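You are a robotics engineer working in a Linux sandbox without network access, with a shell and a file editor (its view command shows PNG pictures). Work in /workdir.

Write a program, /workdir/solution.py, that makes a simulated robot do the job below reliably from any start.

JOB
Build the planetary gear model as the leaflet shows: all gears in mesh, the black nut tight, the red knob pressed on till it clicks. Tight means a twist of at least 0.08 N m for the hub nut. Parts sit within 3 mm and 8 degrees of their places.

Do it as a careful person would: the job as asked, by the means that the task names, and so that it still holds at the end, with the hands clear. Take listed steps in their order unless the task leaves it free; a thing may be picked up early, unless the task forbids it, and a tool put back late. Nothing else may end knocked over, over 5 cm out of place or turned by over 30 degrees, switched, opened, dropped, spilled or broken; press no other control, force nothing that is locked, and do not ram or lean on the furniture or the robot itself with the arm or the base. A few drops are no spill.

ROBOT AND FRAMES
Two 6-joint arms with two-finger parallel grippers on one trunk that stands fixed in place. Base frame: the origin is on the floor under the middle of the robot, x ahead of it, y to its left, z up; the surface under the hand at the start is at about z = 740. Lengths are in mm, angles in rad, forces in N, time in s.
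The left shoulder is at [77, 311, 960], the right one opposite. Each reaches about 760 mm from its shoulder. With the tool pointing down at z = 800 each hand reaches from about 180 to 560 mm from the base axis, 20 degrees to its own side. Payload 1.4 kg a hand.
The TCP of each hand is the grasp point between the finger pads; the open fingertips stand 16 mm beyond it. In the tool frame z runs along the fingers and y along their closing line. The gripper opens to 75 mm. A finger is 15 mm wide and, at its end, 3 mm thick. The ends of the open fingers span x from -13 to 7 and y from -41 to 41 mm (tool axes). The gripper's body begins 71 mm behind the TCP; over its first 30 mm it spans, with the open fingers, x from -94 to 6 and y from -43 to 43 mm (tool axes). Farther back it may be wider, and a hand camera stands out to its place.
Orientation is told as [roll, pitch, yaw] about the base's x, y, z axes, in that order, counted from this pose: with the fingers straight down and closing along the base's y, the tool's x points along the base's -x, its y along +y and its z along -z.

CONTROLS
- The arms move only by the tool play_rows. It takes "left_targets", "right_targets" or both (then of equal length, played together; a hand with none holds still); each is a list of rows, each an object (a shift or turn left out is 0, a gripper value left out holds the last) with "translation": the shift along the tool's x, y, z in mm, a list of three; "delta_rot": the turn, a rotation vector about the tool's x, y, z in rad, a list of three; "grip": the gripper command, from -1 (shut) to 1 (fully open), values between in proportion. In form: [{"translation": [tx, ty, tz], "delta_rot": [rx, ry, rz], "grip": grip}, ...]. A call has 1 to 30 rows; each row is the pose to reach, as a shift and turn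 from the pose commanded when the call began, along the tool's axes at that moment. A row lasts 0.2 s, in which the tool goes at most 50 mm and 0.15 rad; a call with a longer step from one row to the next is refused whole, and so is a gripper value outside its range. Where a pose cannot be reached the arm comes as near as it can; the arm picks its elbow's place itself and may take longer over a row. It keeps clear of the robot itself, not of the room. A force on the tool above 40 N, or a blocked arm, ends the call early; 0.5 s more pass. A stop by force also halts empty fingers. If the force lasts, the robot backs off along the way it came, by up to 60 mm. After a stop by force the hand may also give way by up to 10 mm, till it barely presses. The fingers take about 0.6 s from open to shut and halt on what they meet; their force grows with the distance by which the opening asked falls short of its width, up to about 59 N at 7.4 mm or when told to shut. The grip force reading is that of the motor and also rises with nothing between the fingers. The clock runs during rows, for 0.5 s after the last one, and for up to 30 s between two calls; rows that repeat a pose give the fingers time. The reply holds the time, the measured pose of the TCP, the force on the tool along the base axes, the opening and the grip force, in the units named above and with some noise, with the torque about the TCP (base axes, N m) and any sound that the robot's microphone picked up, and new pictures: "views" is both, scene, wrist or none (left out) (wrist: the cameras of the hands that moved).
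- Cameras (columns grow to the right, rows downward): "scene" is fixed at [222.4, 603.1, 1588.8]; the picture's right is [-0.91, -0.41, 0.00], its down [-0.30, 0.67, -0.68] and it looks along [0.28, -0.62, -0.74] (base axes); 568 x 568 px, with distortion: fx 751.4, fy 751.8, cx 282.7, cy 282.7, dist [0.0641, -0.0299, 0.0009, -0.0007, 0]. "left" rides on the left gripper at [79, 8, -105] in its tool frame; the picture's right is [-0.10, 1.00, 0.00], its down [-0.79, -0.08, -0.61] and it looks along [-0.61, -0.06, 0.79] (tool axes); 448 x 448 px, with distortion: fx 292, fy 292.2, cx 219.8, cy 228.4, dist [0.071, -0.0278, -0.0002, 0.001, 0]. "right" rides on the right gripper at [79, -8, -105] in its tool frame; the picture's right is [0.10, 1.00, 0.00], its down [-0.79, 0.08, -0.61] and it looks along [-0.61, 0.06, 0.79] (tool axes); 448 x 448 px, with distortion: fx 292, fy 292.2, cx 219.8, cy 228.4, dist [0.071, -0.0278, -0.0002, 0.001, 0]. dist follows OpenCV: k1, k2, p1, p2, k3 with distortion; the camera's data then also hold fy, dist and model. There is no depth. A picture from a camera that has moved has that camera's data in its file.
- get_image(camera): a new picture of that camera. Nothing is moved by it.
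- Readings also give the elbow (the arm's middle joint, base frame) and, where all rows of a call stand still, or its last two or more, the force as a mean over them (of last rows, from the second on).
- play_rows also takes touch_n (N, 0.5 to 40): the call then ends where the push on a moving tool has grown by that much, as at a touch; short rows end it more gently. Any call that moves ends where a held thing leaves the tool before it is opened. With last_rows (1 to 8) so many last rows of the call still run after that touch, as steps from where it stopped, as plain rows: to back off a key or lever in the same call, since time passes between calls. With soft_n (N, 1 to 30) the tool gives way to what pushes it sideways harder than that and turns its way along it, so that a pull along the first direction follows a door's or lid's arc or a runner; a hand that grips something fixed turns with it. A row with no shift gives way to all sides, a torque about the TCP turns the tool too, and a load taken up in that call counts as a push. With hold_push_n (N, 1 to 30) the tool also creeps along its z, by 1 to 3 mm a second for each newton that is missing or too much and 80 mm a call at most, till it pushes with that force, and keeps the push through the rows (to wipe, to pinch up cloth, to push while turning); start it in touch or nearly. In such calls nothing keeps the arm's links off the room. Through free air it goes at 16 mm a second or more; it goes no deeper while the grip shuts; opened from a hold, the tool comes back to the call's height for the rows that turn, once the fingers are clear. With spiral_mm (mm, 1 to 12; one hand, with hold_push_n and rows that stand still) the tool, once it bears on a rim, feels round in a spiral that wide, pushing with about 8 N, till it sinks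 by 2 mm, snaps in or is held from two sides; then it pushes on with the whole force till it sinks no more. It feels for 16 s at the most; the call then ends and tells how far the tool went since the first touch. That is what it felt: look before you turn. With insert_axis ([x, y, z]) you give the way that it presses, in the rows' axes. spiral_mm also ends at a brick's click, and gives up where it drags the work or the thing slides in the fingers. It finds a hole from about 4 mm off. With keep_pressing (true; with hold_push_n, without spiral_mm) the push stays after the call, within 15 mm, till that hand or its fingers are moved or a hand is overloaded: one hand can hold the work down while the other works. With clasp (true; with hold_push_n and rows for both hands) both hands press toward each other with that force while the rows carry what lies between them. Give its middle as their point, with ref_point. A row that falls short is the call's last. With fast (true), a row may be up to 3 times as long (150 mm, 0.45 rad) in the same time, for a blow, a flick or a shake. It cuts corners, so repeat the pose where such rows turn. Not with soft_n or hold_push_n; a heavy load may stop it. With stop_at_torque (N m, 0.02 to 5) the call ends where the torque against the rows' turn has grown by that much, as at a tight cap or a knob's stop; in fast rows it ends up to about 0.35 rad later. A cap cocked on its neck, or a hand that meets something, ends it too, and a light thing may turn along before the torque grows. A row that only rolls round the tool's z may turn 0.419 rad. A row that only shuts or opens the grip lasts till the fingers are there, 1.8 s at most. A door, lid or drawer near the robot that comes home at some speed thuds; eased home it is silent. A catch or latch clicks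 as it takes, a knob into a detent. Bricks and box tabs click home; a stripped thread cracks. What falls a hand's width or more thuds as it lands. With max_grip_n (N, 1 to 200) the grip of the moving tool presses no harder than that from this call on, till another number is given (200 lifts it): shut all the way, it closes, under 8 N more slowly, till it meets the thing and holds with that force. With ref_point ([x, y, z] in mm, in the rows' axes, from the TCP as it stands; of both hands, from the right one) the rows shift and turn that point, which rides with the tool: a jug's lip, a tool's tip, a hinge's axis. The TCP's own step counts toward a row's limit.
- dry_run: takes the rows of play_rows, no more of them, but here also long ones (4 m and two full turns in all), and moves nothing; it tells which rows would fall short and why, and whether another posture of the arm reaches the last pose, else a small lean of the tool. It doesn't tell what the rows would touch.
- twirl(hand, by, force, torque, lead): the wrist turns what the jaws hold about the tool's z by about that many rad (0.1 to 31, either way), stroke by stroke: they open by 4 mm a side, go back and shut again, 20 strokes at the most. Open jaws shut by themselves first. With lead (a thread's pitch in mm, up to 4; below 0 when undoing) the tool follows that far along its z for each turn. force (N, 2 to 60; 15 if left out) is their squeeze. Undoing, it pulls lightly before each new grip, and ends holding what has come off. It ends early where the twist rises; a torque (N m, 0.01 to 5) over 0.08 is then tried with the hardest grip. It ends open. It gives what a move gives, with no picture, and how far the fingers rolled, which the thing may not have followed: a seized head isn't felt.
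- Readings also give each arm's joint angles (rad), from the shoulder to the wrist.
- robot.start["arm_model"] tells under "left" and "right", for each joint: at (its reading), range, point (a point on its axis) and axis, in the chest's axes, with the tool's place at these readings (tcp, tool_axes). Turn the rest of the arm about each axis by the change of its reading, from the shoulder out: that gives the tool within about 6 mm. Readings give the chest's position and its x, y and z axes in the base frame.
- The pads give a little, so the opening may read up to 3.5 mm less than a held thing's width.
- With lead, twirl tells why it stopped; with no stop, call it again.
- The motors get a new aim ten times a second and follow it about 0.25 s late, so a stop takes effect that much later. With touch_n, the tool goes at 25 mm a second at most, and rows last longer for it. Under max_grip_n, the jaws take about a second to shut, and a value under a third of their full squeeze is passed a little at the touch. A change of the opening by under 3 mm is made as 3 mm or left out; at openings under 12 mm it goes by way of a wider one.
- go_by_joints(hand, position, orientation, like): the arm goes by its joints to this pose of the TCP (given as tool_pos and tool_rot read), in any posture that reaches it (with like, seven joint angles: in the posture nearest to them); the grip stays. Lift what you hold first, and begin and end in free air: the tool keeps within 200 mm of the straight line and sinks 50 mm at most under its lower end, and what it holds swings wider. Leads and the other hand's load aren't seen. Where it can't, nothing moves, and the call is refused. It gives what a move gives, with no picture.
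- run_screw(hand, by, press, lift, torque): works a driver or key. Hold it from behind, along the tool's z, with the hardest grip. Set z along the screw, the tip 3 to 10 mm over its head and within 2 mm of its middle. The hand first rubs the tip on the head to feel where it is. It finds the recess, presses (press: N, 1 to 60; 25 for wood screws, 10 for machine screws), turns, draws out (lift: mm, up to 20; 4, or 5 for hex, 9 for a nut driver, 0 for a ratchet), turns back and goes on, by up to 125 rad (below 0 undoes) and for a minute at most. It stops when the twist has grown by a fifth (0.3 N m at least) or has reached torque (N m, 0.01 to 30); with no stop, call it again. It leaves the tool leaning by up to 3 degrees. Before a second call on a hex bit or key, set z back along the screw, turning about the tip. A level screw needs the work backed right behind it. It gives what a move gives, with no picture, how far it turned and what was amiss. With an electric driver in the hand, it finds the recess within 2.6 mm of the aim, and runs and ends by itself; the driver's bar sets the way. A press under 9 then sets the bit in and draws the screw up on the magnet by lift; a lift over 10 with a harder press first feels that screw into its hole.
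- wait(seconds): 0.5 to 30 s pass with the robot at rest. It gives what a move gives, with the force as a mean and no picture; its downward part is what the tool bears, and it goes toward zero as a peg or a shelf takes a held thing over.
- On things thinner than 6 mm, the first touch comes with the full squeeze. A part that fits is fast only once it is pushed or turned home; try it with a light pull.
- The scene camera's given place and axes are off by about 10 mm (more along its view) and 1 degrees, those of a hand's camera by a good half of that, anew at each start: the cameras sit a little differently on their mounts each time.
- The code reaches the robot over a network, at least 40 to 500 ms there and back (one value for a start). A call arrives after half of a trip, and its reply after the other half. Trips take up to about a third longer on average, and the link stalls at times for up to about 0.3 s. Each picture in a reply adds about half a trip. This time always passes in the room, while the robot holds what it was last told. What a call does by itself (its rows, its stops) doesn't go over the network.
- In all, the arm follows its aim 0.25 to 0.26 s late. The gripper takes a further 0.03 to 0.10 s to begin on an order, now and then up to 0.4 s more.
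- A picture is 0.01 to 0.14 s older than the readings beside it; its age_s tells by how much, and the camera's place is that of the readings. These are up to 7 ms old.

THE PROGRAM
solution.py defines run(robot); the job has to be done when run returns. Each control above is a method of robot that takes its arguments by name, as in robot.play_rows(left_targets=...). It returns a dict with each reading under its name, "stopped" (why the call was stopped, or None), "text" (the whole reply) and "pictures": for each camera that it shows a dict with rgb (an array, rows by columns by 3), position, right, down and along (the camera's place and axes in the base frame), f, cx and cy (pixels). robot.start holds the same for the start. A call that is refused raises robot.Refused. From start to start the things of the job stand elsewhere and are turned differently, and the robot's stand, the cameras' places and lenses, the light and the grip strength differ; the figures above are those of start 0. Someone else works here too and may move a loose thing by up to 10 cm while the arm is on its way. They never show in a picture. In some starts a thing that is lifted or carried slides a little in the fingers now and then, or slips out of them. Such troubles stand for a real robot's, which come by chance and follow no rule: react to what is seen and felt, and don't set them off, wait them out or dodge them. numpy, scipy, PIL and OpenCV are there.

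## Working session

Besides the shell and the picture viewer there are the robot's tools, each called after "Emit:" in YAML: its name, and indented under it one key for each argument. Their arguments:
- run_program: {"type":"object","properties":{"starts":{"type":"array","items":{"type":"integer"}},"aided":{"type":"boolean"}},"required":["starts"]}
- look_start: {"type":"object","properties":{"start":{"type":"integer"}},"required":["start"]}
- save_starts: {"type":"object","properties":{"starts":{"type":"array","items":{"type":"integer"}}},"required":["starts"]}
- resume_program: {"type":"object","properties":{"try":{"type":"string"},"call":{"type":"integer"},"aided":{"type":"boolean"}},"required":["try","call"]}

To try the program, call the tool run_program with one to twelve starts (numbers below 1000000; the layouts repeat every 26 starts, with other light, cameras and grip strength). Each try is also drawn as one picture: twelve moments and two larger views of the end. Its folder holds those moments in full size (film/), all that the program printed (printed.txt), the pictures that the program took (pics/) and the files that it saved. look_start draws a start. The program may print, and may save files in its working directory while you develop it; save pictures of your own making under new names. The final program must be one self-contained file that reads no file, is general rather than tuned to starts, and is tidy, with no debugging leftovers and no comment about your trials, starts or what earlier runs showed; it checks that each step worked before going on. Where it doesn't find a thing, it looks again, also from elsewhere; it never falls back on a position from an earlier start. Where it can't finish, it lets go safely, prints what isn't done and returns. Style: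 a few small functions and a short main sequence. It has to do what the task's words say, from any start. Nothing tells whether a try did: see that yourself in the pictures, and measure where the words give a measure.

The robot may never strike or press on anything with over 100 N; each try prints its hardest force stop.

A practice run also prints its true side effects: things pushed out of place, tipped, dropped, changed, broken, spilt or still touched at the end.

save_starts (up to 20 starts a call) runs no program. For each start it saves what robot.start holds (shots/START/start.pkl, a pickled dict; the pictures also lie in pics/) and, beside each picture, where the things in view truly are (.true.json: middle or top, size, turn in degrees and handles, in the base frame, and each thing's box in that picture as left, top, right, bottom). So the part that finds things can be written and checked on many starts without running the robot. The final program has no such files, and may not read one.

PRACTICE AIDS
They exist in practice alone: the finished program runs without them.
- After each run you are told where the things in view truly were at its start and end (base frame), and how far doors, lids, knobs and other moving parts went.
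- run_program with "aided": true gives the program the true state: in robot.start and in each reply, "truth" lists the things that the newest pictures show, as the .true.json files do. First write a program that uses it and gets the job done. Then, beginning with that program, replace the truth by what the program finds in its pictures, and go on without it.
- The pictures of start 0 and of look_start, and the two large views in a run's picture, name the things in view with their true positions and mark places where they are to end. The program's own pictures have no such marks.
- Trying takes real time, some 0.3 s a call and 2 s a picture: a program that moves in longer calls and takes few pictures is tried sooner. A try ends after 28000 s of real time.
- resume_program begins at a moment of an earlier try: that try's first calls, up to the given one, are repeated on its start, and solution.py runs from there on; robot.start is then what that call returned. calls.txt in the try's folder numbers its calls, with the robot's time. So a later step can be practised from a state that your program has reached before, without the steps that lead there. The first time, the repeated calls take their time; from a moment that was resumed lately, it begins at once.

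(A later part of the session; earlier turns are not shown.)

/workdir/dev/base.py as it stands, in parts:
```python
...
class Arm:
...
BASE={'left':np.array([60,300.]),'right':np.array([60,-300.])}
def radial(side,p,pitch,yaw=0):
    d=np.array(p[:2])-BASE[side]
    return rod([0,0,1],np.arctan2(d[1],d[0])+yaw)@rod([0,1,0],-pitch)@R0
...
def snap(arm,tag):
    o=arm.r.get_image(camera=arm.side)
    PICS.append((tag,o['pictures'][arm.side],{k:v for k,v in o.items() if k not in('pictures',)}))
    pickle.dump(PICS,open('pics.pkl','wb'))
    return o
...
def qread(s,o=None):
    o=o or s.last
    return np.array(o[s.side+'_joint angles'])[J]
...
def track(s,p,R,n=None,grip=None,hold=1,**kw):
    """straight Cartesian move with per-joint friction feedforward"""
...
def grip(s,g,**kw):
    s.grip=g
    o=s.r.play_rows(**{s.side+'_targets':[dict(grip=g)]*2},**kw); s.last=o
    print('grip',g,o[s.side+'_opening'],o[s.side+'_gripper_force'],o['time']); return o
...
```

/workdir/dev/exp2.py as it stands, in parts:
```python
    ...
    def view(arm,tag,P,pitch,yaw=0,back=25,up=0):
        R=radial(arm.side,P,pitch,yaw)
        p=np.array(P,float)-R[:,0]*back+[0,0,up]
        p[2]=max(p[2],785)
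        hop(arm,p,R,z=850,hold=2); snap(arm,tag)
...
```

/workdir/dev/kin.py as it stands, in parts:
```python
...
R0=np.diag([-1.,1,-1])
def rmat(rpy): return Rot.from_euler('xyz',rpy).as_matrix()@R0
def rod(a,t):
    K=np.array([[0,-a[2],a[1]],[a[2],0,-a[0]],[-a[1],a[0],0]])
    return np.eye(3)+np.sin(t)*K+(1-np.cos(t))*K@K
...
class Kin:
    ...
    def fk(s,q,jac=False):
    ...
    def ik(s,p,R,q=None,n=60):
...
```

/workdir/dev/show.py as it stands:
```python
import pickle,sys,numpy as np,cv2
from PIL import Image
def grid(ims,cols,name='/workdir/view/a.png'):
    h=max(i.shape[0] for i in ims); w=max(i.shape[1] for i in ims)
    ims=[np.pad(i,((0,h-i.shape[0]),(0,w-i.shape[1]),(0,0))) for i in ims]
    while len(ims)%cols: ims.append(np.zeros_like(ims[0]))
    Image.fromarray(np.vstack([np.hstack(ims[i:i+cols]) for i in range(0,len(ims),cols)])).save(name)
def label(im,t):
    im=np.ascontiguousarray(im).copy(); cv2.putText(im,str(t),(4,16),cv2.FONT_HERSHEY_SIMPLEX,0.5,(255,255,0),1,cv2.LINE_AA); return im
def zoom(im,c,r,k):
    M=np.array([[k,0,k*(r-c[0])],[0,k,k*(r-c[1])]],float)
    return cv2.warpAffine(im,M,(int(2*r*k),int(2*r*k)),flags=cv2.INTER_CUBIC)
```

```bash
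cd /workdir/dev; cat > geo.py <<'EOF'
import cv2
import numpy as np
from scipy.spatial.transform import Rotation


# ---------------------------------------------------------------- poses (4 x 4 matrices, mm)

def turn(vector):
    return cv2.Rodrigues(np.array(vector, float))[0]


def turn_of(matrix):
    return Rotation.from_matrix(matrix[:3, :3]).as_rotvec()


def pose(position=(0, 0, 0), rotation=np.eye(3)):
    result = np.eye(4)
    result[:3, :3], result[:3, 3] = rotation, position
    return result


def flat(x=0.0, y=0.0, z=0.0, yaw=0.0):
    return pose([x, y, z], turn([0, 0, yaw]))


def inv(frame):
    return pose(-frame[:3, :3].T @ frame[:3, 3], frame[:3, :3].T)


def carry(frame, points):
    return np.asarray(points, float) @ frame[:3, :3].T + frame[:3, 3]


def nudged(frame, step):
    """The frame shifted by step[:3] and turned about its own origin by step[3:], in outer axes."""
    return pose(frame[:3, 3] + step[:3], turn(step[3:]) @ frame[:3, :3])


def gap(start, end):
    """The step that nudges start onto end."""
    return np.r_[end[:3, 3] - start[:3, 3], turn_of(end[:3, :3] @ start[:3, :3].T)]


def yaw_of(frame):
    return np.arctan2(frame[1, 0], frame[0, 0])


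def tilt_of(frame):
    return np.arccos(np.clip(frame[2, 2], -1, 1))


def wrap(angle, period=2 * np.pi):
    return (angle + period / 2) % period - period / 2


def length(vector):
    return np.linalg.norm(vector, axis=-1)


def unit(vector):
    return vector / np.maximum(length(vector), 1e-9)[..., None]


# ---------------------------------------------------------------- shapes

class Mesh:
    """Quads and their edges, from stacks of closed loops. A solid is (loops, paint of each band)."""

    def __init__(self, *solids):
        quads, paints, ends, sides, count = [], [], [], [], 0
        for loops, paint in solids:
            bands, size = len(loops) - 1, loops.shape[1]
            ahead = np.roll(loops, -1, 1)
            index = count + np.arange(bands * size).reshape(bands, size)
            quads.append(np.stack([loops[:-1], ahead[:-1], ahead[1:], loops[1:]], 2).reshape(-1, 4, 3))
            paints.append(np.repeat(np.broadcast_to(paint, bands), size))
            for far, beside in (ahead[:-1], np.roll(index, 1, 0)), (loops[1:], np.roll(index, 1, 1)):
                ends.append(np.stack([loops[:-1], far], 2).reshape(-1, 2, 3))
                sides.append(np.stack([index, beside], 2).reshape(-1, 2))
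            count += bands * size
        self.quads, self.paints = np.concatenate(quads), np.concatenate(paints)
        self.ends, self.sides = np.concatenate(ends), np.concatenate(sides)
        self.normals = unit(np.cross(self.quads[:, 2] - self.quads[:, 0], self.quads[:, 3] - self.quads[:, 1]))
        one, other = self.sides.T
        self.sharp = ((self.normals[one] * self.normals[other]).sum(1) < 0.85) | (self.paints[one] != self.paints[other])


def lathe(profile, paint, at=(0, 0), count=36):
    """A turned solid from (radius, z) pairs: out along the bottom, up, and in along the top.
    A third number makes that loop a hexagon, with the radius across its flats."""
    angles = np.arange(count) * 2 * np.pi / count
    loops = []
    for radius, z, *hexagon in profile:
        radii = radius / np.cos(wrap(angles - hexagon[0], np.pi / 3)) if hexagon else radius
        loops.append(np.c_[at[0] + radii * np.cos(angles), at[1] + radii * np.sin(angles), np.full(count, z)])
    return np.array(loops), paint


def stack(sections, paint, frame=np.eye(4)):
    """A convex solid from (outline, z) sections, bottom first."""
    loops = [np.c_[outline, np.full(len(outline), z)] for outline, z in sections]
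    lids = [np.tile(loop.mean(0), (len(loop), 1)) for loop in (loops[0], loops[-1])]
    return carry(frame, [lids[0], *loops, lids[1]]), paint


def slab(outline, bottom, top, paint, frame=np.eye(4)):
    return stack([(outline, bottom), (outline, top)], paint, frame)


def mirrored(half):
    """A whole outline from its half at y > 0, given in order of rising x."""
    return np.r_[np.array(half) * [1, -1], np.array(half)[::-1]]


def rounded(half_x, half_y, radius):
    angles = np.linspace(0, np.pi / 2, 6)
    corner = np.c_[half_x - radius + radius * np.cos(angles), half_y - radius + radius * np.sin(angles)]
    return np.r_[corner, corner[::-1] * [-1, 1], -corner, corner[::-1] * [1, -1]]
EOF
cat > models.py <<'EOF'
from geo import *
WOOD,GREY,STEEL,SEAL,ORANGE,YELLOW,BLUE,WHITE,GREEN,BLACK,RED,FINGER=range(12)
def teeth(count,half,z0,z1,taper,point,paint,phase=0):
    o=mirrored(half); thin=o*[1,point]
    return [stack([(thin,z0),(o,z0+taper),(o,z1-taper),(thin,z1)],paint,flat(yaw=phase+2*np.pi*k/count)) for k in range(count)]
PINS=[(36*np.cos(a),36*np.sin(a)) for a in np.radians([90,210,330])]
def base(half=75,thick=12,corner=6,pin_r=4,pin_top=39,cham=1.2,chh=1.2,col_r=6,col_h=2,sh_r=3.9,sh_top=64,pr=36):
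    s=[slab(rounded(half,half,corner),0,thick,GREY)]
    for at in PINS:
        s.append(lathe([(0,thick),(col_r,thick),(col_r,thick+col_h),(pin_r,thick+col_h),(pin_r,pin_top-chh),(pin_r-cham,pin_top),(0,pin_top)],STEEL,np.array(at)*pr/36,24))
    s.append(lathe([(0,thick),(sh_r,thick),(sh_r,sh_top-chh),(sh_r-cham,sh_top),(0,sh_top)],STEEL,count=24))
    return Mesh(*s)
def bearing(ro=10.5,h=7,rs=8.8,ri=6,rb=4.2):
    return Mesh(lathe([(rb,0),(ro,0),(ro,h),(rs,h),(ri,h),(rb,h),(rb,0)],[STEEL,STEEL,STEEL,SEAL,STEEL,STEEL]))
def planet(root=14.2,h=14,hub=7.5,top=15.5,bore=4.4,w0=2.1,r1=18,w1=1.9,tip=20.4,w2=0.7,taper=3,point=0.2,pocket=11,deep=9):
    return Mesh(lathe([(pocket,0),(root,0),(root,h),(hub,h),(hub,top),(bore,top),(bore,deep),(pocket,deep),(pocket,0)],ORANGE),
        *teeth(12,[(root-0.5,w0),(r1,w1),(tip,w2)],0,h,taper,point,ORANGE))
def sun(root=14.2,h=16,neck=9,neck_top=28,hexa=6,top=37,bore=4.4,w0=2.1,r1=18,w1=1.9,tip=20.4,w2=0.7,taper=3,point=0.2,hexphase=0.0,tz0=0.0,tz1=0.0):
    return Mesh(lathe([(bore,0),(root,0),(root,h),(neck,h),(neck,neck_top),(hexa,neck_top,np.pi/6),(hexa,top,np.pi/6),(bore,top,np.pi/6),(bore,0)],YELLOW),
        *teeth(12,[(root-0.5,w0),(r1,w1),(tip,w2)],tz0,h+tz1,taper,point,YELLOW,hexphase))
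def ring(ro=64.5,ri=58,h=15,tip=51.5,w0=0.8,w1=3,taper=3,point=0.2):
    return Mesh(lathe([(ri,0),(ro,0),(ro,h),(ri,h),(ri,0)],BLUE,count=108),*teeth(36,[(tip,w0),(ri+0.3,w1)],0,h,taper,point,BLUE))
def keeper(h=9,hub=15,bore=9.5,boss=8.5,hole=4.4,w=6,end=63,pr=36):
    s=[lathe([(bore,0),(hub,0),(hub,h),(bore,h),(bore,0)],WHITE)]
    for k in range(3):
        f=flat(yaw=k*2*np.pi/3)
        s.append(lathe([(hole,0),(boss,0),(boss,h),(hole,h),(hole,0)],WHITE,f[:2,0]*pr,24))
        s+=[slab(mirrored([(a,w),(b,w)]),0,h,WHITE,f) for a,b in((11,pr-5),(pr+5,end))]
    return Mesh(*s)
def crank(h=8,hub=11.5,hexa=6.3,w=6,end=61,cut=3,cutw=3,pin=54,pr=3,top=20,cham=0.8):
    return Mesh(lathe([(hexa,0,np.pi/6),(hub,0),(hub,h),(hexa,h,np.pi/6),(hexa,0,np.pi/6)],GREEN),slab(mirrored([(8.5,w),(end-cut,w),(end,cutw)]),0,h,GREEN),
        lathe([(0,h),(pr,h),(pr,top-cham),(pr-cham,top),(0,top)],GREEN,(pin,0),18))
def nut(r=13.5,h=15,bore=4):
    return Mesh(lathe([(bore,0),(r,0),(r,h),(bore,h),(bore,0)],BLACK))
def knob(bore=3,r0=7.3,z1=12,r1=7.4,z2=16,r2=9,z3=20,r3=9.2,r4=7,top=26):
    return Mesh(lathe([(0,12),(bore,12),(bore,0),(r0,0),(r1,z1),(r2,z2),(r3,z3),(r4,top),(0,top)],RED))
EOF
cat > see.py <<'EOF'
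from models import *
from scipy.ndimage import gaussian_filter1d
GAMMA=1.0
class Lens:
    def __init__(self,picture):
        self.rgb=picture['rgb']; self.image=(255*(self.rgb/255.)**GAMMA).astype(np.float32)
        self.focal=np.array([picture['f'],picture['fy']]); self.centre=np.array([picture['cx'],picture['cy']]); self.dist=picture['dist']
        self.pose=pose(picture['position'],Rotation.from_matrix(np.c_[picture['right'],picture['down'],picture['along']]).as_matrix())
    def pixels(self,local):
        x,y=np.moveaxis(local[...,:2]/np.maximum(local[...,2:],1e-3),-1,0)
        k1,k2,p1,p2,_=self.dist
        r2=x*x+y*y; q=np.minimum(r2,1.5); g=1+k1*q+k2*q*q
        return np.stack([x*g+2*p1*x*y+p2*(q+2*np.minimum(x*x,1.5)),y*g+2*p2*x*y+p1*(q+2*np.minimum(y*y,1.5))],-1)*self.focal+self.centre
    def project(self,p): return self.pixels(carry(inv(self.pose),p))
def first_hits(rays,scene):
    depth=np.full(len(rays),1e5); normal=np.zeros((len(rays),3)); paint=np.zeros(len(rays),int)
    for mesh,frame in scene:
        quads,normals=carry(frame,mesh.quads),mesh.normals@frame[:3,:3].T
        level=(normals*quads[:,0]).sum(1); front=np.flatnonzero(level<-1e-6)
        walls=np.cross(quads[front],np.roll(quads[front],-1,1))
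        inside=np.ones((len(rays),len(front)),bool)
        for k in range(4): inside&=rays@walls[:,k].T<=1e-9
        ray,face=np.nonzero(inside); face=front[face]
        reach=level[face]/(rays[ray]*normals[face]).sum(1)
        np.minimum.at(depth,ray,reach)
        win=reach<=depth[ray]
        normal[ray[win]],paint[ray[win]]=normals[face[win]],mesh.paints[face[win]]
    return depth,normal,paint
def outline(view,mesh,frame,others=(),spacing=2.0,most=700):
    local=inv(view.pose)@frame
    eye=inv(local)[:3,3]
    facing=((mesh.quads[:,0]-eye)*mesh.normals).sum(1)<0
    one,other=facing[mesh.sides.T]
    idx=np.flatnonzero((one!=other)|(mesh.sharp&one))
    ends=carry(local,mesh.ends[idx])
    ok=(ends[:,:,2]>20).all(1); idx,ends=idx[ok],ends[ok]
    px=view.pixels(ends); L=length(px[:,1]-px[:,0])*np.minimum(1,600/np.abs(px-view.centre).max((1,2)))
    total=np.r_[0,np.cumsum(L)]
    marks=np.arange(0.5,total[-1],max(spacing,total[-1]/(3*most)))
    which=np.searchsorted(total,marks)-1; share=((marks-total[which])/L[which])[:,None]
    points=ends[which,0]*(1-share)+ends[which,1]*share
    at=view.pixels(points); ok=((at>3)&(at<view.rgb.shape[0]-4)).all(1)
    which,share,points,at=which[ok],share[ok],points[ok],at[ok]
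    across=unit(np.cross(ends[which,0],ends[which,1])*[1,1,0])
    scene=[(mesh,local)]+[(m,inv(view.pose)@f) for m,f in others]
    rays=points/points[:,2:]
    (d0,n0,p0),(d1,n1,p1)=[first_hits(rays+s*across*0.1/view.focal[0],scene) for s in(-1,1)]
    jump=np.abs(d0-d1)>1.5
    keep=(np.abs(np.minimum(d0,d1)-points[:,2])<1.0)&(jump|(p0!=p1)|((n0*n1).sum(1)<0.85))
    return dict(edge=idx[which][keep],share=share[keep],points=carry(inv(local),points[keep]),at=at[keep],across=across[keep,:2],p0=p0[keep],p1=p1[keep],jump=jump[keep],near0=(d0<d1)[keep])
def profiles(image,at,across,steps):
    along=across[:,::-1]*[1,-1]; out=0
    for s in(-0.8,0,0.8):
        xy=(at[:,None]+steps[:,None]*across[:,None]+s*along[:,None]).astype(np.float32)
        out=out+cv2.remap(image,xy,None,cv2.INTER_CUBIC,borderMode=cv2.BORDER_REPLICATE)/3
    return out
def peaks(view,o,reach):
    steps=np.arange(-reach-2,reach+2.01,0.5)
    g=length(gaussian_filter1d(profiles(view.image,o['at'],o['across'],steps),1.3,axis=1,order=1))*2
    a,b,c=g[:,:-2],g[:,1:-1],g[:,2:]
    top=(b>a)&(b>=c)
    off=steps[1:-1]+0.25*(a-c)/np.minimum(a-2*b+c,-1e-6)*top
    return off,top*b**2/(b**2+8**2)
def assign(off,strength,guess,width):
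    w=strength*np.exp(-0.5*((off-guess[:,None])/width)**2)
    t=w.sum(1)
    return (w*off).sum(1)/(t+1e-9),t/(t+0.3)
def jacobian(view,frame,o):
    J=[]
    for k in range(6):
        d=np.zeros(6); d[k]=1e-2 if k<3 else 1e-4
        J.append(((view.project(carry(nudged(frame,d),o['points']))-view.project(carry(frame,o['points'])))*o['across']).sum(1)/d[k])
    return np.array(J).T
def fit(view,mesh,frame,sigma,others=(),widths=(4,2,1,0.7)):
    start=frame; prior=np.diag(1/np.array(sigma,float)**2)
    for width in widths:
        o=outline(view,mesh,frame,others); off,strength=peaks(view,o,np.ceil(3*width))
        J=jacobian(view,frame,o); step=np.zeros(6); back=gap(frame,start)
        for _ in range(8):
            target,w=assign(off,strength,J@step,width); w=w/(2*width)**2
            step=np.linalg.solve(J.T*w@J+prior,J.T*w@target+prior@back)
        frame=nudged(frame,step)
    return frame,(w*(2*width)**2).mean()
def coarse(view,mesh,frame,yaws,reach=40):
    g=cv2.GaussianBlur(view.image,(0,0),1.0); gx,gy=cv2.Sobel(g,cv2.CV_32F,1,0)/8,cv2.Sobel(g,cv2.CV_32F,0,1)/8
    maps=[]
    for k in range(8):
        m=length(gx*np.cos(k*np.pi/8)+gy*np.sin(k*np.pi/8)); m=m*m/(m*m+64); maps.append(np.pad(m-cv2.GaussianBlur(m,(0,0),5),reach))
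    best=(-1,None)
    for y in yaws:
        f=frame@flat(yaw=y); o=outline(view,mesh,f,spacing=3,most=200); acc=0
        for (u,v),n in zip(np.round(o['at']).astype(int),o['across']):
            acc=acc+maps[int(round(np.arctan2(n[1],n[0])/np.pi*8))%8][v:v+2*reach+1,u:u+2*reach+1]
        acc=acc/len(o['at']); v,u=np.unravel_index(acc.argmax(),acc.shape)
        if acc.max()>best[0]:
            d=carry(inv(view.pose),f[:3,3])[2]
            best=(acc.max(),nudged(f,np.r_[view.pose[:3,:3]@[(u-reach)*d/view.focal[0],(v-reach)*d/view.focal[0],0],0,0,0]))
    return best[1]
def overlay(view,items,others=(),size=400,r=None,bright=1.0):
    os_=[outline(view,m,f,others,spacing=1.2) for m,f in items]
    at=np.concatenate([o['at'] for o in os_]); c=(at.max(0)+at.min(0))/2; r=r or (at.max(0)-at.min(0)).max()/2+6; k=size/2/r
    im=cv2.warpAffine((255*(view.rgb/255.)**bright).astype(np.uint8),np.array([[k,0,k*(r-c[0])],[0,k,k*(r-c[1])]]),(size,size),flags=cv2.INTER_CUBIC)
    for u,v in (at-c+r)*k: cv2.circle(im,(int(u*16),int(v*16)),12,(0,255,255),-1,cv2.LINE_AA,4)
    return im
EOF
cat > meas.py <<'EOF'
from see import *
from show import *
import inspect, models
def params(fn): return {k:v.default for k,v in inspect.signature(fn).parameters.items()}
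def refine(fn,views,frames,free,P=None,its=(2,1.5,1,1,0.7,0.7),ps=1.0,sig=(30,30,30,.2,.2,.2)):
    P=dict(params(fn),**(P or {})); P0=dict(P); frames=list(frames)
    for width in its:
        mesh=fn(**P); dm=[fn(**dict(P,**{k:P[k]+1e-3})) for k in free]
        n=len(free); N=n+6*len(views); data=[]
        for i,(v,f) in enumerate(zip(views,frames)):
            o=outline(v,mesh,f,getattr(v,'others',()),spacing=1.2); off,st=peaks(v,o,np.ceil(3*width))
            J=np.zeros((len(off),N)); J[:,n+6*i:n+6*i+6]=jacobian(v,f,o)
            for j,m in enumerate(dm):
                e=m.ends[o['edge']]; pts=e[:,0]*(1-o['share'])+e[:,1]*o['share']
                J[:,j]=((v.project(carry(f,pts))-o['at'])*o['across']).sum(1)/1e-3
            data.append((J,off,st))
        J=np.concatenate([d[0] for d in data]); off=np.concatenate([d[1] for d in data]); st=np.concatenate([d[2] for d in data])
        prior=np.diag(1/np.r_[[ps*(0.1 if k in('point','hexphase') else 1) for k in free],np.tile(sig,len(views))]**2); step=np.zeros(N); back=np.r_[[P0[k]-P[k] for k in free],np.zeros(N-n)]
        for _ in range(8):
            t,w=assign(off,st,J@step,width)
            step=np.linalg.solve(J.T*w@J+prior,J.T*w@t+prior@back*0.3)
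        for j,k in enumerate(free): P[k]+=step[j]
        frames=[nudged(f,step[n+6*i:n+6*i+6]) for i,f in enumerate(frames)]
    sd=np.sqrt(np.diag(np.linalg.inv(J.T*w@J+prior)))
    print(fn.__name__,' '.join('%s=%.2f(%.2f)'%(k,P[k],sd[j]) for j,k in enumerate(free)),'w %.2f rms %.2f'%(w.mean(),np.sqrt((w*(t-J@step)**2).sum()/w.sum())))
    return P,frames
def load(run): return pickle.load(open(f'/workdir/runs/{run}/pics.pkl','rb'))
EOF
cat > m1.py <<'EOF'
from meas import *
A=load('006_start0'); B=load('008_start0')
views=[];frames=[]
for P,i,c in [(A,8,(521,-78)),(A,10,(521,-78)),(A,11,(519,-145)),(B,0,(521,-78)),(B,1,(521,-78))]:
    v=Lens(P[i][1]); m=base()
    f=coarse(v,m,flat(*c,740,np.radians(89)),np.radians([0,90,180,270]))
    f,s=fit(v,m,f,[20,20,20,.1,.1,.1],widths=(8,6,4,3,2,1)); print(np.round(f[:3,3],1),np.degrees(turn_of(f)),s)
    views.append(v);frames.append(f)
P,frames=refine(base,views,frames,'thick corner pin_r pin_top cham chh col_r col_h sh_r sh_top pr'.split())
grid([overlay(v,[(base(**P),f)],size=600) for v,f in zip(views,frames)],3)
EOF
time python3 m1.py
```

```text
[517.7 -77.  735.9] [ 0.64769856 -0.69201863 88.08237493] 0.7059608149605354
[516.8 -75.7 736.1] [ 0.5115955  -0.92047258 88.21723519] 0.68511249319448
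[ 516.5 -138.4  734.4] [ 0.37165713 -1.67354622 87.51277499] 0.6946423661679926
[517.1 -77.6 736.3] [ 0.77457164 -0.77409158 87.94752777] 0.6804328226886727
[516.8 -78.4 736.2] [ 0.73365256 -0.94588916 88.11006766] 0.6516416094854351
base thick=18.38(0.28) corner=7.93(0.20) pin_r=3.72(0.03) pin_top=43.66(0.30) cham=-0.15(0.04) chh=1.19(0.77) col_r=6.11(0.03) col_h=0.06(0.09) sh_r=3.82(0.03) sh_top=66.93(0.31) pr=36.40(0.03) w 0.69 rms 0.33
real	0m3.641s
user	0m5.120s
sys	0m0.377s
```

View /workdir/view/a.png

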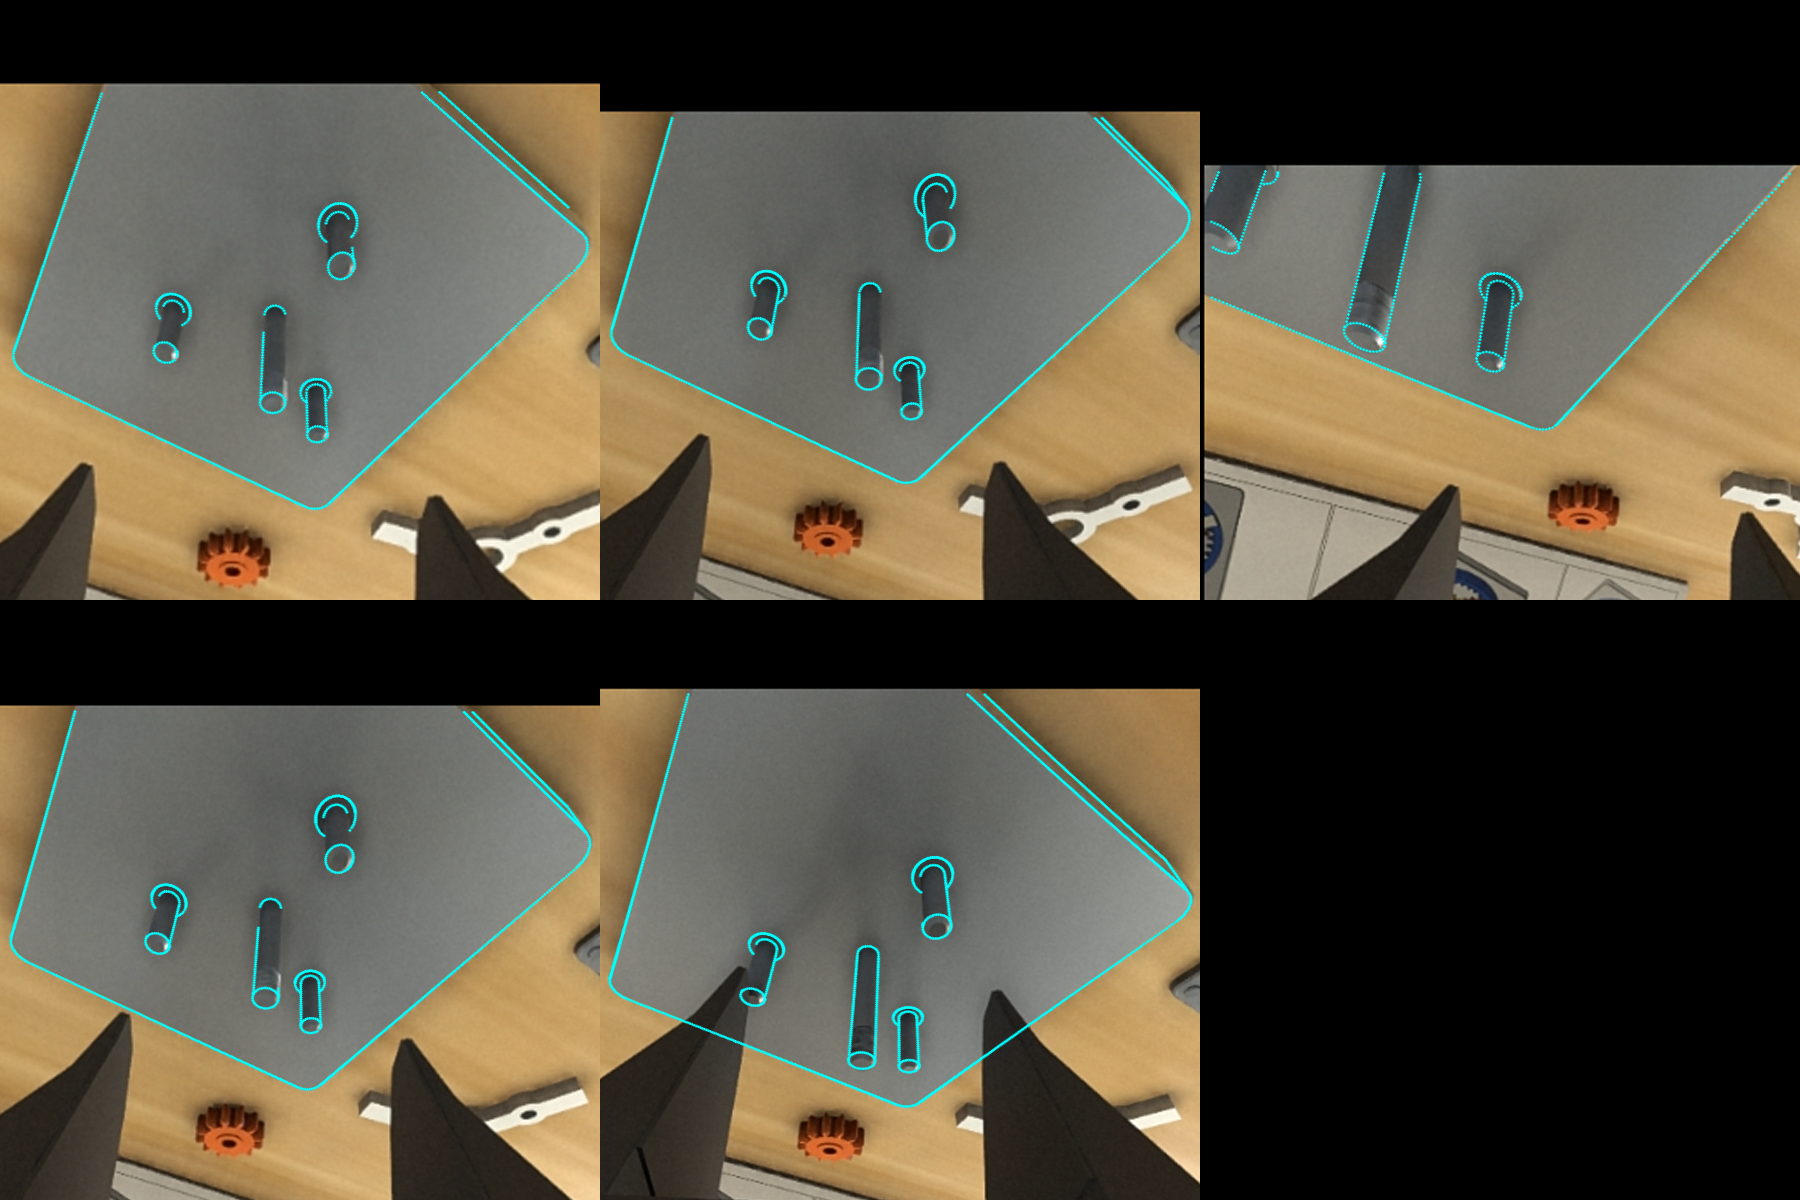

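```bash
cd /workdir; sed -i 's/keep=(np.abs(np.minimum(d0,d1)-points\[:,2\])<1.0)/keep=(np.minimum(d0,d1)>points[:,2]-1.0)/' dev/see.py
python3 - <<'EOF'
s=open('/workdir/dev/base.py').read()
s=s.replace("{k:v for k,v in o.items() if k not in('pictures',)}))\n    pickle","dict({k:v for k,v in arm.last.items() if k!='pictures'},truth=o.get('truth'),side=arm.side)))\n    pickle")
open('/workdir/dev/base.py','w').write(s)
EOF
cat > dev/exp5.py <<'EOF'
def run(robot):
    r=Arm(robot,'right'); l=Arm(robot,'left')
    # fingers against the table at several openings
    for a,P in ((r,[300,-400,860]),(l,[300,400,860])):
        track(a,P,radial(a.side,P,0))
        for g in (1,0,-0.6,-1):
            grip(a,g); snap(a,'finger')
        grip(a,1)
    # each gripper seen from the side by the other camera
    for a,b,s in ((l,r,1),(r,l,-1)):
        track(b,[250,-s*200,900],radial(b.side,[250,-s*200],0))
        track(a,[400,s*130,830],rmat([0,0,0]))
        track(b,[380,-s*40,850],rod([0,0,1],s*np.radians(85))@rod([0,1,0],-np.radians(62))@R0); snap(b,'side')
        track(a,[400,s*130,830],rmat([0,0,s*-0.8])); b.last=a.last; snap(b,'side')
        track(b,[300,-s*250,900],radial(b.side,[300,-s*250],0))
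        track(a,[300,s*300,900],radial(a.side,[300,s*300],0))
    T=robot.start['truth']
    def at(name,k=0): return [t['centre'] for t in T if t['name']==name][k]
    def view(arm,tag,P,pitch,yaw=0,back=25,up=25):
        R=radial(arm.side,P,pitch,yaw)
        p=np.array(P,float)-R[:,0]*back+[0,0,up]
        q,e=arm.k.ik(p,R,qread(arm))
        if e>1: return
        p0=np.array(arm.last[arm.side+'_tool_pos'])
        if np.linalg.norm(p0[:2]-p[:2])>70:
            track(arm,[p0[0],p0[1],860],arm.k.fk(qread(arm))[1]); track(arm,[p[0],p[1],860],R)
        track(arm,p,R); snap(arm,tag)
    for name,up in (('planet gear',30),('sun gear',40),('ball bearing',30),('three-armed keeper',45),('crank arm',35),('hub nut',30),('crank knob',30),('ring gear',50),('gear base',60)):
        for side,arm in (('left',l),('right',r)):
            c=[t['centre'] for t in T if t['name']==name]
            c.sort(key=lambda c:np.linalg.norm(c[:2]-BASE[side]))
            d=np.linalg.norm(c[0][:2]-BASE[side])
            if d>610: continue
            for pitch,yaw in ((-0.2,0),(0.1,-0.7),(0.35,0.6),(0.55,0)):
                view(arm,name,c[0],pitch,yaw,10,up)
            p0=np.array(arm.last[arm.side+'_tool_pos']); track(arm,[p0[0],p0[1],860],arm.k.fk(qread(arm))[1])
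            P=[300,BASE[side][1],900]; track(arm,P,radial(side,P,0))
            if d<500: break
EOF
cat dev/kin.py dev/base.py dev/exp5.py > solution.py
```

```text
(no output)
```

Emit:
run_program:
  starts: [22,12,24]
  aided: true

```text
start 22: the program ran to its end; ended at 221 s after 124 calls; force stops 0; side effects: none; picture: runs/010_start22/film.png
truly, at the start (base frame, mm): gear base middle [401.0, 51.0, 772.0], turned 97.0 degrees; ball bearing middle [460.0, 262.0, 755.0], turned -90.0 degrees; planet gear middle [662.0, 160.0, 748.0], turned 63.0 degrees; ball bearing middle [460.0, 210.0, 755.0], turned -90.0 degrees; planet gear middle [600.0, 35.0, 748.0], turned -167.0 degrees; ball bearing middle [460.0, 158.0, 755.0], turned -90.0 degrees; planet gear middle [668.0, 21.0, 748.0], turned -107.0 degrees; sun gear middle [402.0, 224.0, 758.0], turned -128.0 degrees; ring gear middle [633.0, -110.0, 747.0], turned -164.0 degrees; three-armed keeper middle [605.0, 279.0, 744.0], turned 98.0 degrees; crank arm middle [541.0, 40.0, 750.0], turned 90.0 degrees; hub nut middle [555.0, -270.0, 747.0], turned -101.0 degrees; crank knob middle [514.0, -126.0, 749.0], turned -163.0 degrees
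truly, at the end (base frame, mm): gear base middle [401.0, 51.0, 772.0], turned 97.0 degrees; ball bearing middle [460.0, 262.0, 755.0], turned -90.0 degrees; planet gear middle [662.0, 160.0, 748.0], turned 63.0 degrees; planet gear middle [600.0, 35.0, 748.0], turned -167.0 degrees; planet gear middle [668.0, 21.0, 748.0], turned -107.0 degrees; sun gear middle [402.0, 224.0, 758.0], turned -128.0 degrees; ring gear middle [633.0, -110.0, 747.0], turned -164.0 degrees; three-armed keeper middle [605.0, 279.0, 744.0], turned 98.0 degrees; crank arm middle [540.0, 40.0, 750.0], turned 89.0 degrees; hub nut middle [555.0, -270.0, 747.0], turned -101.0 degrees; crank knob middle [514.0, -126.0, 749.0], turned -163.0 degrees
74.5, 860.0] [-3.7, -1.0, 0.3] 74.9 None 158.1
track right [ 563.  -275.9  778. ] ikerr 0.0 -> [560.2, -277.1, 779.1] [0.7, 1.1, 2.9] 74.9 None 159.7
track right [ 562.4 -264.2  780.4] ikerr 0.0 -> [556.2, -262.7, 772.1] [11.7, 0.0, -2.8] 74.9 None 163.7
track right [ 563.5 -269.5  782.2] ikerr 0.0 -> [556.1, -269.1, 774.0] [6.4, -0.9, -2.3] 74.9 None 166.2
track right [ 556.1 -269.1  860. ] ikerr 0.0 -> [559.3, -269.4, 861.8] [0.8, 0.7, -2.9] 74.9 None 168.2
track right [ 300. -300.  900.] ikerr 0.0 -> [298.8, -299.1, 900.6] [5.3, 0.7, 0.6] 74.9 None 171.2
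track right [ 298.8 -299.1  860. ] ikerr 0.0 -> [293.1, -299.3, 857.4] [0.3, 1.0, 2.8] 74.9 None 172.7
track right [ 523.4 -129.3  860. ] ikerr 0.0 -> [529.1, -126.6, 865.9] [-5.8, -2.6, 1.6] 74.9 None 176.0
track right [ 523.4 -129.3  780. ] ikerr 0.0 -> [519.7, -132.0, 776.3] [-1.9, 0.1, 2.0] 74.9 None 177.8
track right [ 519.3 -118.3  782.4] ikerr 0.0 -> [512.9, -118.6, 774.0] [7.6, 2.3, -2.0] 74.9 None 181.8
track right [ 522.  -122.9  784.2] ikerr 0.0 -> [516.6, -125.6, 776.6] [7.8, 1.8, -2.4] 74.9 None 184.3
track right [ 516.6 -125.6  860. ] ikerr 0.0 -> [517.4, -125.5, 858.9] [0.4, -0.9, -2.6] 74.9 None 186.2
track right [ 300. -300.  900.] ikerr 0.0 -> [296.8, -301.6, 898.6] [3.5, 1.1, -0.5] 74.9 None 189.5
track right [ 296.8 -301.6  860. ] ikerr 0.0 -> [292.0, -301.2, 856.8] [1.0, 1.2, 2.5] 74.9 None 191.0
track right [ 641.1 -107.3  860. ] ikerr 6.5 -> [640.9, -105.7, 864.3] [-3.9, -0.7, 1.3] 74.9 None 195.1
track right [ 641.1 -107.3  802.2] ikerr 0.0 -> [638.5, -112.3, 796.0] [-0.7, 0.1, 1.9] 74.9 None 196.6
track right [ 638.5 -112.3  860. ] ikerr 7.2 -> [638.6, -112.1, 869.8] [-1.9, -0.4, -0.3] 74.9 None 198.3
track right [ 300. -300.  900.] ikerr 0.0 -> [296.6, -301.5, 898.7] [5.3, 1.0, -0.4] 74.9 None 202.4
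track left [298.2 302.9 860. ] ikerr 0.0 -> [293.5, 302.3, 857.1] [0.0, -0.2, 2.9] 74.9 None 203.9
track left [403.4  41.3 860. ] ikerr 0.0 -> [404.5, 37.8, 860.5] [-5.4, 5.9, -1.1] 74.9 None 207.6
track left [403.4  41.3 833. ] ikerr 0.0 -> [401.3, 44.6, 831.2] [-0.2, -1.7, 3.1] 74.9 None 209.1
track left [410.4  50.7 835.4] ikerr 0.0 -> [407.7, 53.7, 831.7] [5.6, -5.2, -0.1] 74.9 None 213.0
track left [407.9  46.  837.2] ikerr 0.0 -> [404.3, 47.4, 834.0] [4.8, -4.6, -1.4] 74.9 None 215.5
track left [404.3  47.4 860. ] ikerr 0.0 -> [405.9, 46.6, 860.6] [0.3, -0.1, -4.0] 74.9 None 217.3
track left [300. 300. 900.] ikerr 0.0 -> [302.0, 301.3, 901.8] [-1.3, 0.5, -2.8] 74.9 None 220.6

start 12: the program ran to its end; ended at 210 s after 132 calls; force stops 0; side effects: none; picture: runs/010_start12/film.png
truly, at the start (base frame, mm): gear base middle [587.0, 63.0, 772.0], turned 6.0 degrees; ball bearing middle [460.0, 312.0, 755.0], turned -90.0 degrees; planet gear middle [597.0, 216.0, 748.0], turned -171.0 degrees; ball bearing middle [460.0, 260.0, 755.0], turned -90.0 degrees; planet gear middle [323.0, 230.0, 748.0], turned -169.0 degrees; ball bearing middle [460.0, 208.0, 755.0], turned -93.0 degrees; planet gear middle [528.0, 204.0, 748.0], turned -19.0 degrees; sun gear middle [381.0, 81.0, 758.0], turned 138.0 degrees; ring gear middle [549.0, -124.0, 747.0], turned -98.0 degrees; three-armed keeper middle [549.0, 372.0, 744.0], turned 102.0 degrees; crank arm middle [525.0, -288.0, 750.0], turned 63.0 degrees; hub nut middle [410.0, -174.0, 747.0], turned -3.0 degrees; crank knob middle [442.0, -10.0, 749.0], turned -137.0 degrees
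truly, at the end (base frame, mm): gear base middle [587.0, 63.0, 772.0], turned 6.0 degrees; ball bearing middle [460.0, 312.0, 755.0], turned -90.0 degrees; planet gear middle [597.0, 216.0, 748.0], turned -171.0 degrees; ball bearing middle [460.0, 259.0, 755.0], turned -90.0 degrees; planet gear middle [323.0, 230.0, 748.0], turned -169.0 degrees; ball bearing middle [460.0, 208.0, 755.0], turned -93.0 degrees; planet gear middle [528.0, 204.0, 748.0], turned -19.0 degrees; ring gear middle [549.0, -124.0, 747.0], turned -98.0 degrees; three-armed keeper middle [549.0, 372.0, 744.0], turned 102.0 degrees; crank arm middle [521.0, -287.0, 750.0], turned 71.0 degrees; hub nut middle [410.0, -174.0, 747.0], turned -3.0 degrees; crank knob middle [442.0, -10.0, 749.0], turned -137.0 degrees
r 0.0 -> [421.2, -169.6, 858.8] [-10.3, -3.9, -1.9] 74.9 None 152.3
track right [ 419.2 -170.7  775. ] ikerr 0.0 -> [416.3, -171.8, 773.1] [-0.7, -0.5, 1.9] 74.9 None 154.0
track right [ 419.3 -177.5  778. ] ikerr 0.0 -> [415.6, -179.6, 774.3] [6.8, 2.5, -1.5] 74.9 None 156.5
track right [ 415.5 -166.4  780.4] ikerr 0.0 -> [410.9, -168.1, 776.9] [5.6, 1.6, -2.4] 74.9 None 160.2
track right [ 418.  -171.1  782.2] ikerr 0.0 -> [413.3, -172.9, 780.0] [5.0, 1.5, -3.2] 74.9 None 162.4
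track right [ 413.3 -172.9  860. ] ikerr 0.0 -> [417.0, -171.8, 862.2] [0.4, -0.7, -3.1] 74.9 None 164.1
track right [ 300. -300.  900.] ikerr 0.0 -> [301.1, -301.1, 900.3] [0.4, 1.3, -4.0] 74.9 None 166.5
track left [299.2 300.1 860. ] ikerr 0.0 -> [295.5, 299.1, 856.7] [0.0, -0.4, 2.7] 74.8 None 167.9
track left [443.9 -19.8 860. ] ikerr 0.0 -> [440.7, -21.7, 853.9] [-5.4, 5.8, -0.4] 74.8 None 171.6
track left [443.9 -19.8 780. ] ikerr 0.0 -> [442.5, -13.8, 771.9] [2.2, -2.2, 1.9] 74.8 None 173.0
track left [451.4 -10.8 782.4] ikerr 0.0 -> [448.5, -6.5, 773.5] [8.3, -7.4, -2.4] 74.8 None 176.8
track left [448.6 -15.4 784.2] ikerr 0.0 -> [445.1, -11.7, 775.8] [5.8, -6.4, -2.6] 74.8 None 179.0
track left [445.1 -11.7 860. ] ikerr 0.0 -> [447.1, -12.5, 860.1] [-0.3, -0.7, -3.7] 74.8 None 180.7
track left [300. 300. 900.] ikerr 0.0 -> [297.3, 301.8, 898.4] [6.6, -1.3, 0.4] 74.8 None 184.3
track right [ 301.1 -301.1  860. ] ikerr 0.0 -> [297.9, -300.1, 857.6] [0.4, -0.4, 2.0] 74.9 None 185.7
track right [ 554.5 -116.4  860. ] ikerr 0.0 -> [553.0, -114.6, 861.2] [-13.1, -4.7, -2.3] 74.9 None 189.2
track right [ 554.5 -116.4  800.4] ikerr 0.0 -> [550.0, -117.8, 795.8] [0.3, 1.4, 2.3] 74.9 None 190.6
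track right [ 557.  -121.1  802.2] ikerr 0.0 -> [550.9, -123.0, 793.5] [7.4, 1.9, -2.8] 74.9 None 193.0
track right [ 550.9 -123.   860. ] ikerr 0.0 -> [552.8, -123.2, 861.4] [-1.1, -0.4, -3.3] 74.9 None 194.4
track right [ 300. -300.  900.] ikerr 0.0 -> [298.1, -300.5, 899.9] [5.6, 1.0, 0.2] 74.9 None 197.8
track left [297.3 301.8 860. ] ikerr 0.0 -> [294.2, 301.8, 856.5] [0.4, -1.2, 2.7] 74.8 None 199.2
track left [594.8  59.5 860. ] ikerr 0.0 -> [598.4, 59.7, 862.8] [-10.9, 6.0, -1.6] 74.8 None 203.2
track left [594.8  59.5 837.2] ikerr 0.0 -> [593.8, 60.7, 838.1] [0.3, 0.7, 3.1] 74.8 None 204.6
track left [593.8  60.7 860. ] ikerr 0.0 -> [595.5, 60.7, 862.1] [-4.1, 2.0, -3.2] 74.8 None 206.0
track left [300. 300. 900.] ikerr 0.0 -> [296.5, 300.7, 899.2] [5.3, -1.4, 0.9] 74.8 None 210.0

start 24: the program ran to its end; ended at 207 s after 128 calls; force stops 0; side effects: none; picture: runs/010_start24/film.png
truly, at the start (base frame, mm): gear base middle [569.0, -79.0, 772.0], turned -79.0 degrees; ball bearing middle [460.0, 212.0, 755.0], turned -90.0 degrees; planet gear middle [326.0, 76.0, 748.0], turned -79.0 degrees; ball bearing middle [460.0, 160.0, 755.0], turned -90.0 degrees; planet gear middle [427.0, -119.0, 748.0], turned 48.0 degrees; ball bearing middle [460.0, 108.0, 755.0], turned -90.0 degrees; planet gear middle [500.0, 277.0, 748.0], turned 69.0 degrees; sun gear middle [580.0, 67.0, 758.0], turned -3.0 degrees; ring gear middle [586.0, -350.0, 747.0], turned -62.0 degrees; three-armed keeper middle [647.0, 221.0, 744.0], turned 50.0 degrees; crank arm middle [355.0, -156.0, 750.0], turned 90.0 degrees; hub nut middle [446.0, -4.0, 747.0], turned 155.0 degrees; crank knob middle [468.0, -342.0, 749.0], turned -108.0 degrees
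truly, at the end (base frame, mm): gear base middle [569.0, -79.0, 772.0], turned -79.0 degrees; ball bearing middle [460.0, 212.0, 755.0], turned -90.0 degrees; planet gear middle [326.0, 76.0, 748.0], turned -79.0 degrees; planet gear middle [427.0, -119.0, 748.0], turned 48.0 degrees; planet gear middle [454.0, 364.0, 748.0], turned 68.0 degrees; sun gear middle [580.0, 67.0, 758.0], turned -3.0 degrees; ring gear middle [586.0, -350.0, 747.0], turned -62.0 degrees; three-armed keeper middle [647.0, 221.0, 744.0], turned 50.0 degrees; crank arm middle [355.0, -156.0, 750.0], turned 90.0 degrees; hub nut middle [446.0, -4.0, 747.0], turned 155.0 degrees; crank knob middle [468.0, -342.0, 749.0], turned -108.0 degrees
7.1] [-7.2, 6.2, -1.7] 74.9 None 152.3
track left [448.  -13.7 778. ] ikerr 0.0 -> [446.0, -11.2, 804.1] [0.7, -0.4, 2.0] 74.9 None 154.1
track left [455.4  -4.6 780.4] ikerr 0.0 -> [451.8, -1.7, 799.9] [8.3, -7.6, -1.3] 74.9 None 157.7
track left [452.7  -9.3 782.2] ikerr 0.0 -> [449.7, -7.0, 802.2] [5.7, -5.8, -1.9] 74.9 None 160.0
track left [449.7  -7.  860. ] ikerr 0.0 -> [449.5, -7.4, 886.0] [-0.7, 0.8, -3.9] 74.9 None 161.4
track left [300. 300. 900.] ikerr 0.0 -> [293.8, 301.0, 917.9] [4.9, -1.5, 1.1] 74.9 None 165.0
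track right [ 300.8 -300.1  860. ] ikerr 0.0 -> [296.7, -298.2, 856.0] [-0.4, 1.0, 2.7] 74.9 None 166.3
track right [ 477.7 -343.   860. ] ikerr 15.8 -> [513.8, -346.4, 849.9] [-15.9, 1.9, -3.0] 74.9 None 168.7
track right [ 477.7 -343.   777. ] ikerr 0.0 -> [474.1, -342.8, 775.8] [-1.0, 0.3, 2.4] 74.9 None 170.3
track right [ 474.9 -349.2  780. ] ikerr 0.0 -> [468.7, -348.8, 774.6] [9.5, -0.2, -2.5] 74.9 None 172.7
track right [ 476.3 -337.5  782.4] ikerr 0.0 -> [471.5, -337.2, 776.7] [7.0, -2.0, -2.4] 74.9 None 176.4
track right [ 476.5 -342.9  784.2] ikerr 0.0 -> [470.5, -342.4, 779.7] [7.1, -1.2, -2.9] 74.9 None 178.6
track right [ 470.5 -342.4  860. ] ikerr 0.0 -> [471.4, -343.2, 862.6] [-0.6, -1.1, -3.4] 74.9 None 180.3
track right [ 300. -300.  900.] ikerr 0.0 -> [299.1, -299.9, 899.9] [4.9, -0.5, 0.0] 74.9 None 182.6
track right [ 299.1 -299.9  860. ] ikerr 0.0 -> [295.6, -300.4, 856.7] [-0.6, 0.1, 2.7] 74.9 None 184.0
track right [ 594.2 -345.5  860. ] ikerr 0.0 -> [595.3, -345.7, 863.7] [-14.5, 2.0, -1.7] 74.9 None 187.4
track right [ 594.2 -345.5  800.4] ikerr 0.0 -> [589.8, -344.5, 799.4] [0.9, 0.0, 2.4] 74.9 None 188.7
track right [ 594.5 -350.8  802.2] ikerr 0.0 -> [589.1, -350.8, 792.9] [11.0, -2.4, -2.3] 74.9 None 191.0
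track right [ 589.1 -350.8  860. ] ikerr 0.0 -> [590.5, -351.3, 860.7] [-0.4, -0.9, -3.0] 74.9 None 192.4
track right [ 300. -300.  900.] ikerr 0.0 -> [299.2, -299.9, 899.2] [6.6, -2.1, 0.4] 74.9 None 195.7
track right [ 299.2 -299.9  860. ] ikerr 0.0 -> [295.9, -300.8, 856.9] [0.8, 0.0, 2.9] 74.9 None 197.1
track right [576.8 -75.6 860. ] ikerr 0.0 -> [575.2, -74.1, 860.9] [-11.3, -5.4, -0.5] 74.9 None 200.8
track right [576.8 -75.6 837.2] ikerr 0.0 -> [573.6, -77.1, 836.3] [0.5, 1.3, 3.1] 74.9 None 202.2
track right [573.6 -77.1 860. ] ikerr 0.0 -> [573.0, -77.9, 850.9] [-0.6, 0.1, -4.3] 74.9 None 203.7
track right [ 300. -300.  900.] ikerr 0.0 -> [296.9, -299.9, 898.2] [6.0, 1.2, 0.0] 74.9 None 207.4
```

```bash
cd /workdir/dev; ls ../runs;  python3 -c "
from meas import *
import glob
ims=[]
for r in sorted(glob.glob('../runs/01*')):
    P=load(r.split('/')[-1]); print(r,len(P),[t for t,_,_ in P][12:])
    ims+=[label(p['rgb'],f'{i} {t}') for i,(t,p,o) in enumerate(P) if t=='side']
grid(ims,4,'/workdir/view/b.png')
"
```

```text
002_start1
004_start0
005_start0
006_start0
007_start0
007_start1
008_start0
010_start12
010_start22
010_start24
../runs/010_start12 41 ['planet gear', 'planet gear', 'planet gear', 'planet gear', 'sun gear', 'sun gear', 'sun gear', 'sun gear', 'ball bearing', 'ball bearing', 'ball bearing', 'ball bearing', 'three-armed keeper', 'three-armed keeper', 'three-armed keeper', 'crank arm', 'crank arm', 'crank arm', 'hub nut', 'hub nut', 'hub nut', 'hub nut', 'hub nut', 'crank knob', 'crank knob', 'crank knob', 'ring gear', 'ring gear', 'gear base']
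../runs/010_start22 36 ['planet gear', 'sun gear', 'sun gear', 'sun gear', 'sun gear', 'ball bearing', 'ball bearing', 'ball bearing', 'ball bearing', 'three-armed keeper', 'three-armed keeper', 'crank arm', 'crank arm', 'crank arm', 'hub nut', 'hub nut', 'hub nut', 'crank knob', 'crank knob', 'crank knob', 'ring gear', 'gear base', 'gear base', 'gear base']
../runs/010_start24 38 ['planet gear', 'planet gear', 'planet gear', 'planet gear', 'sun gear', 'ball bearing', 'ball bearing', 'ball bearing', 'ball bearing', 'three-armed keeper', 'crank arm', 'crank arm', 'crank arm', 'crank arm', 'crank arm', 'crank arm', 'hub nut', 'hub nut', 'hub nut', 'crank knob', 'crank knob', 'crank knob', 'crank knob', 'ring gear', 'ring gear', 'gear base']
```

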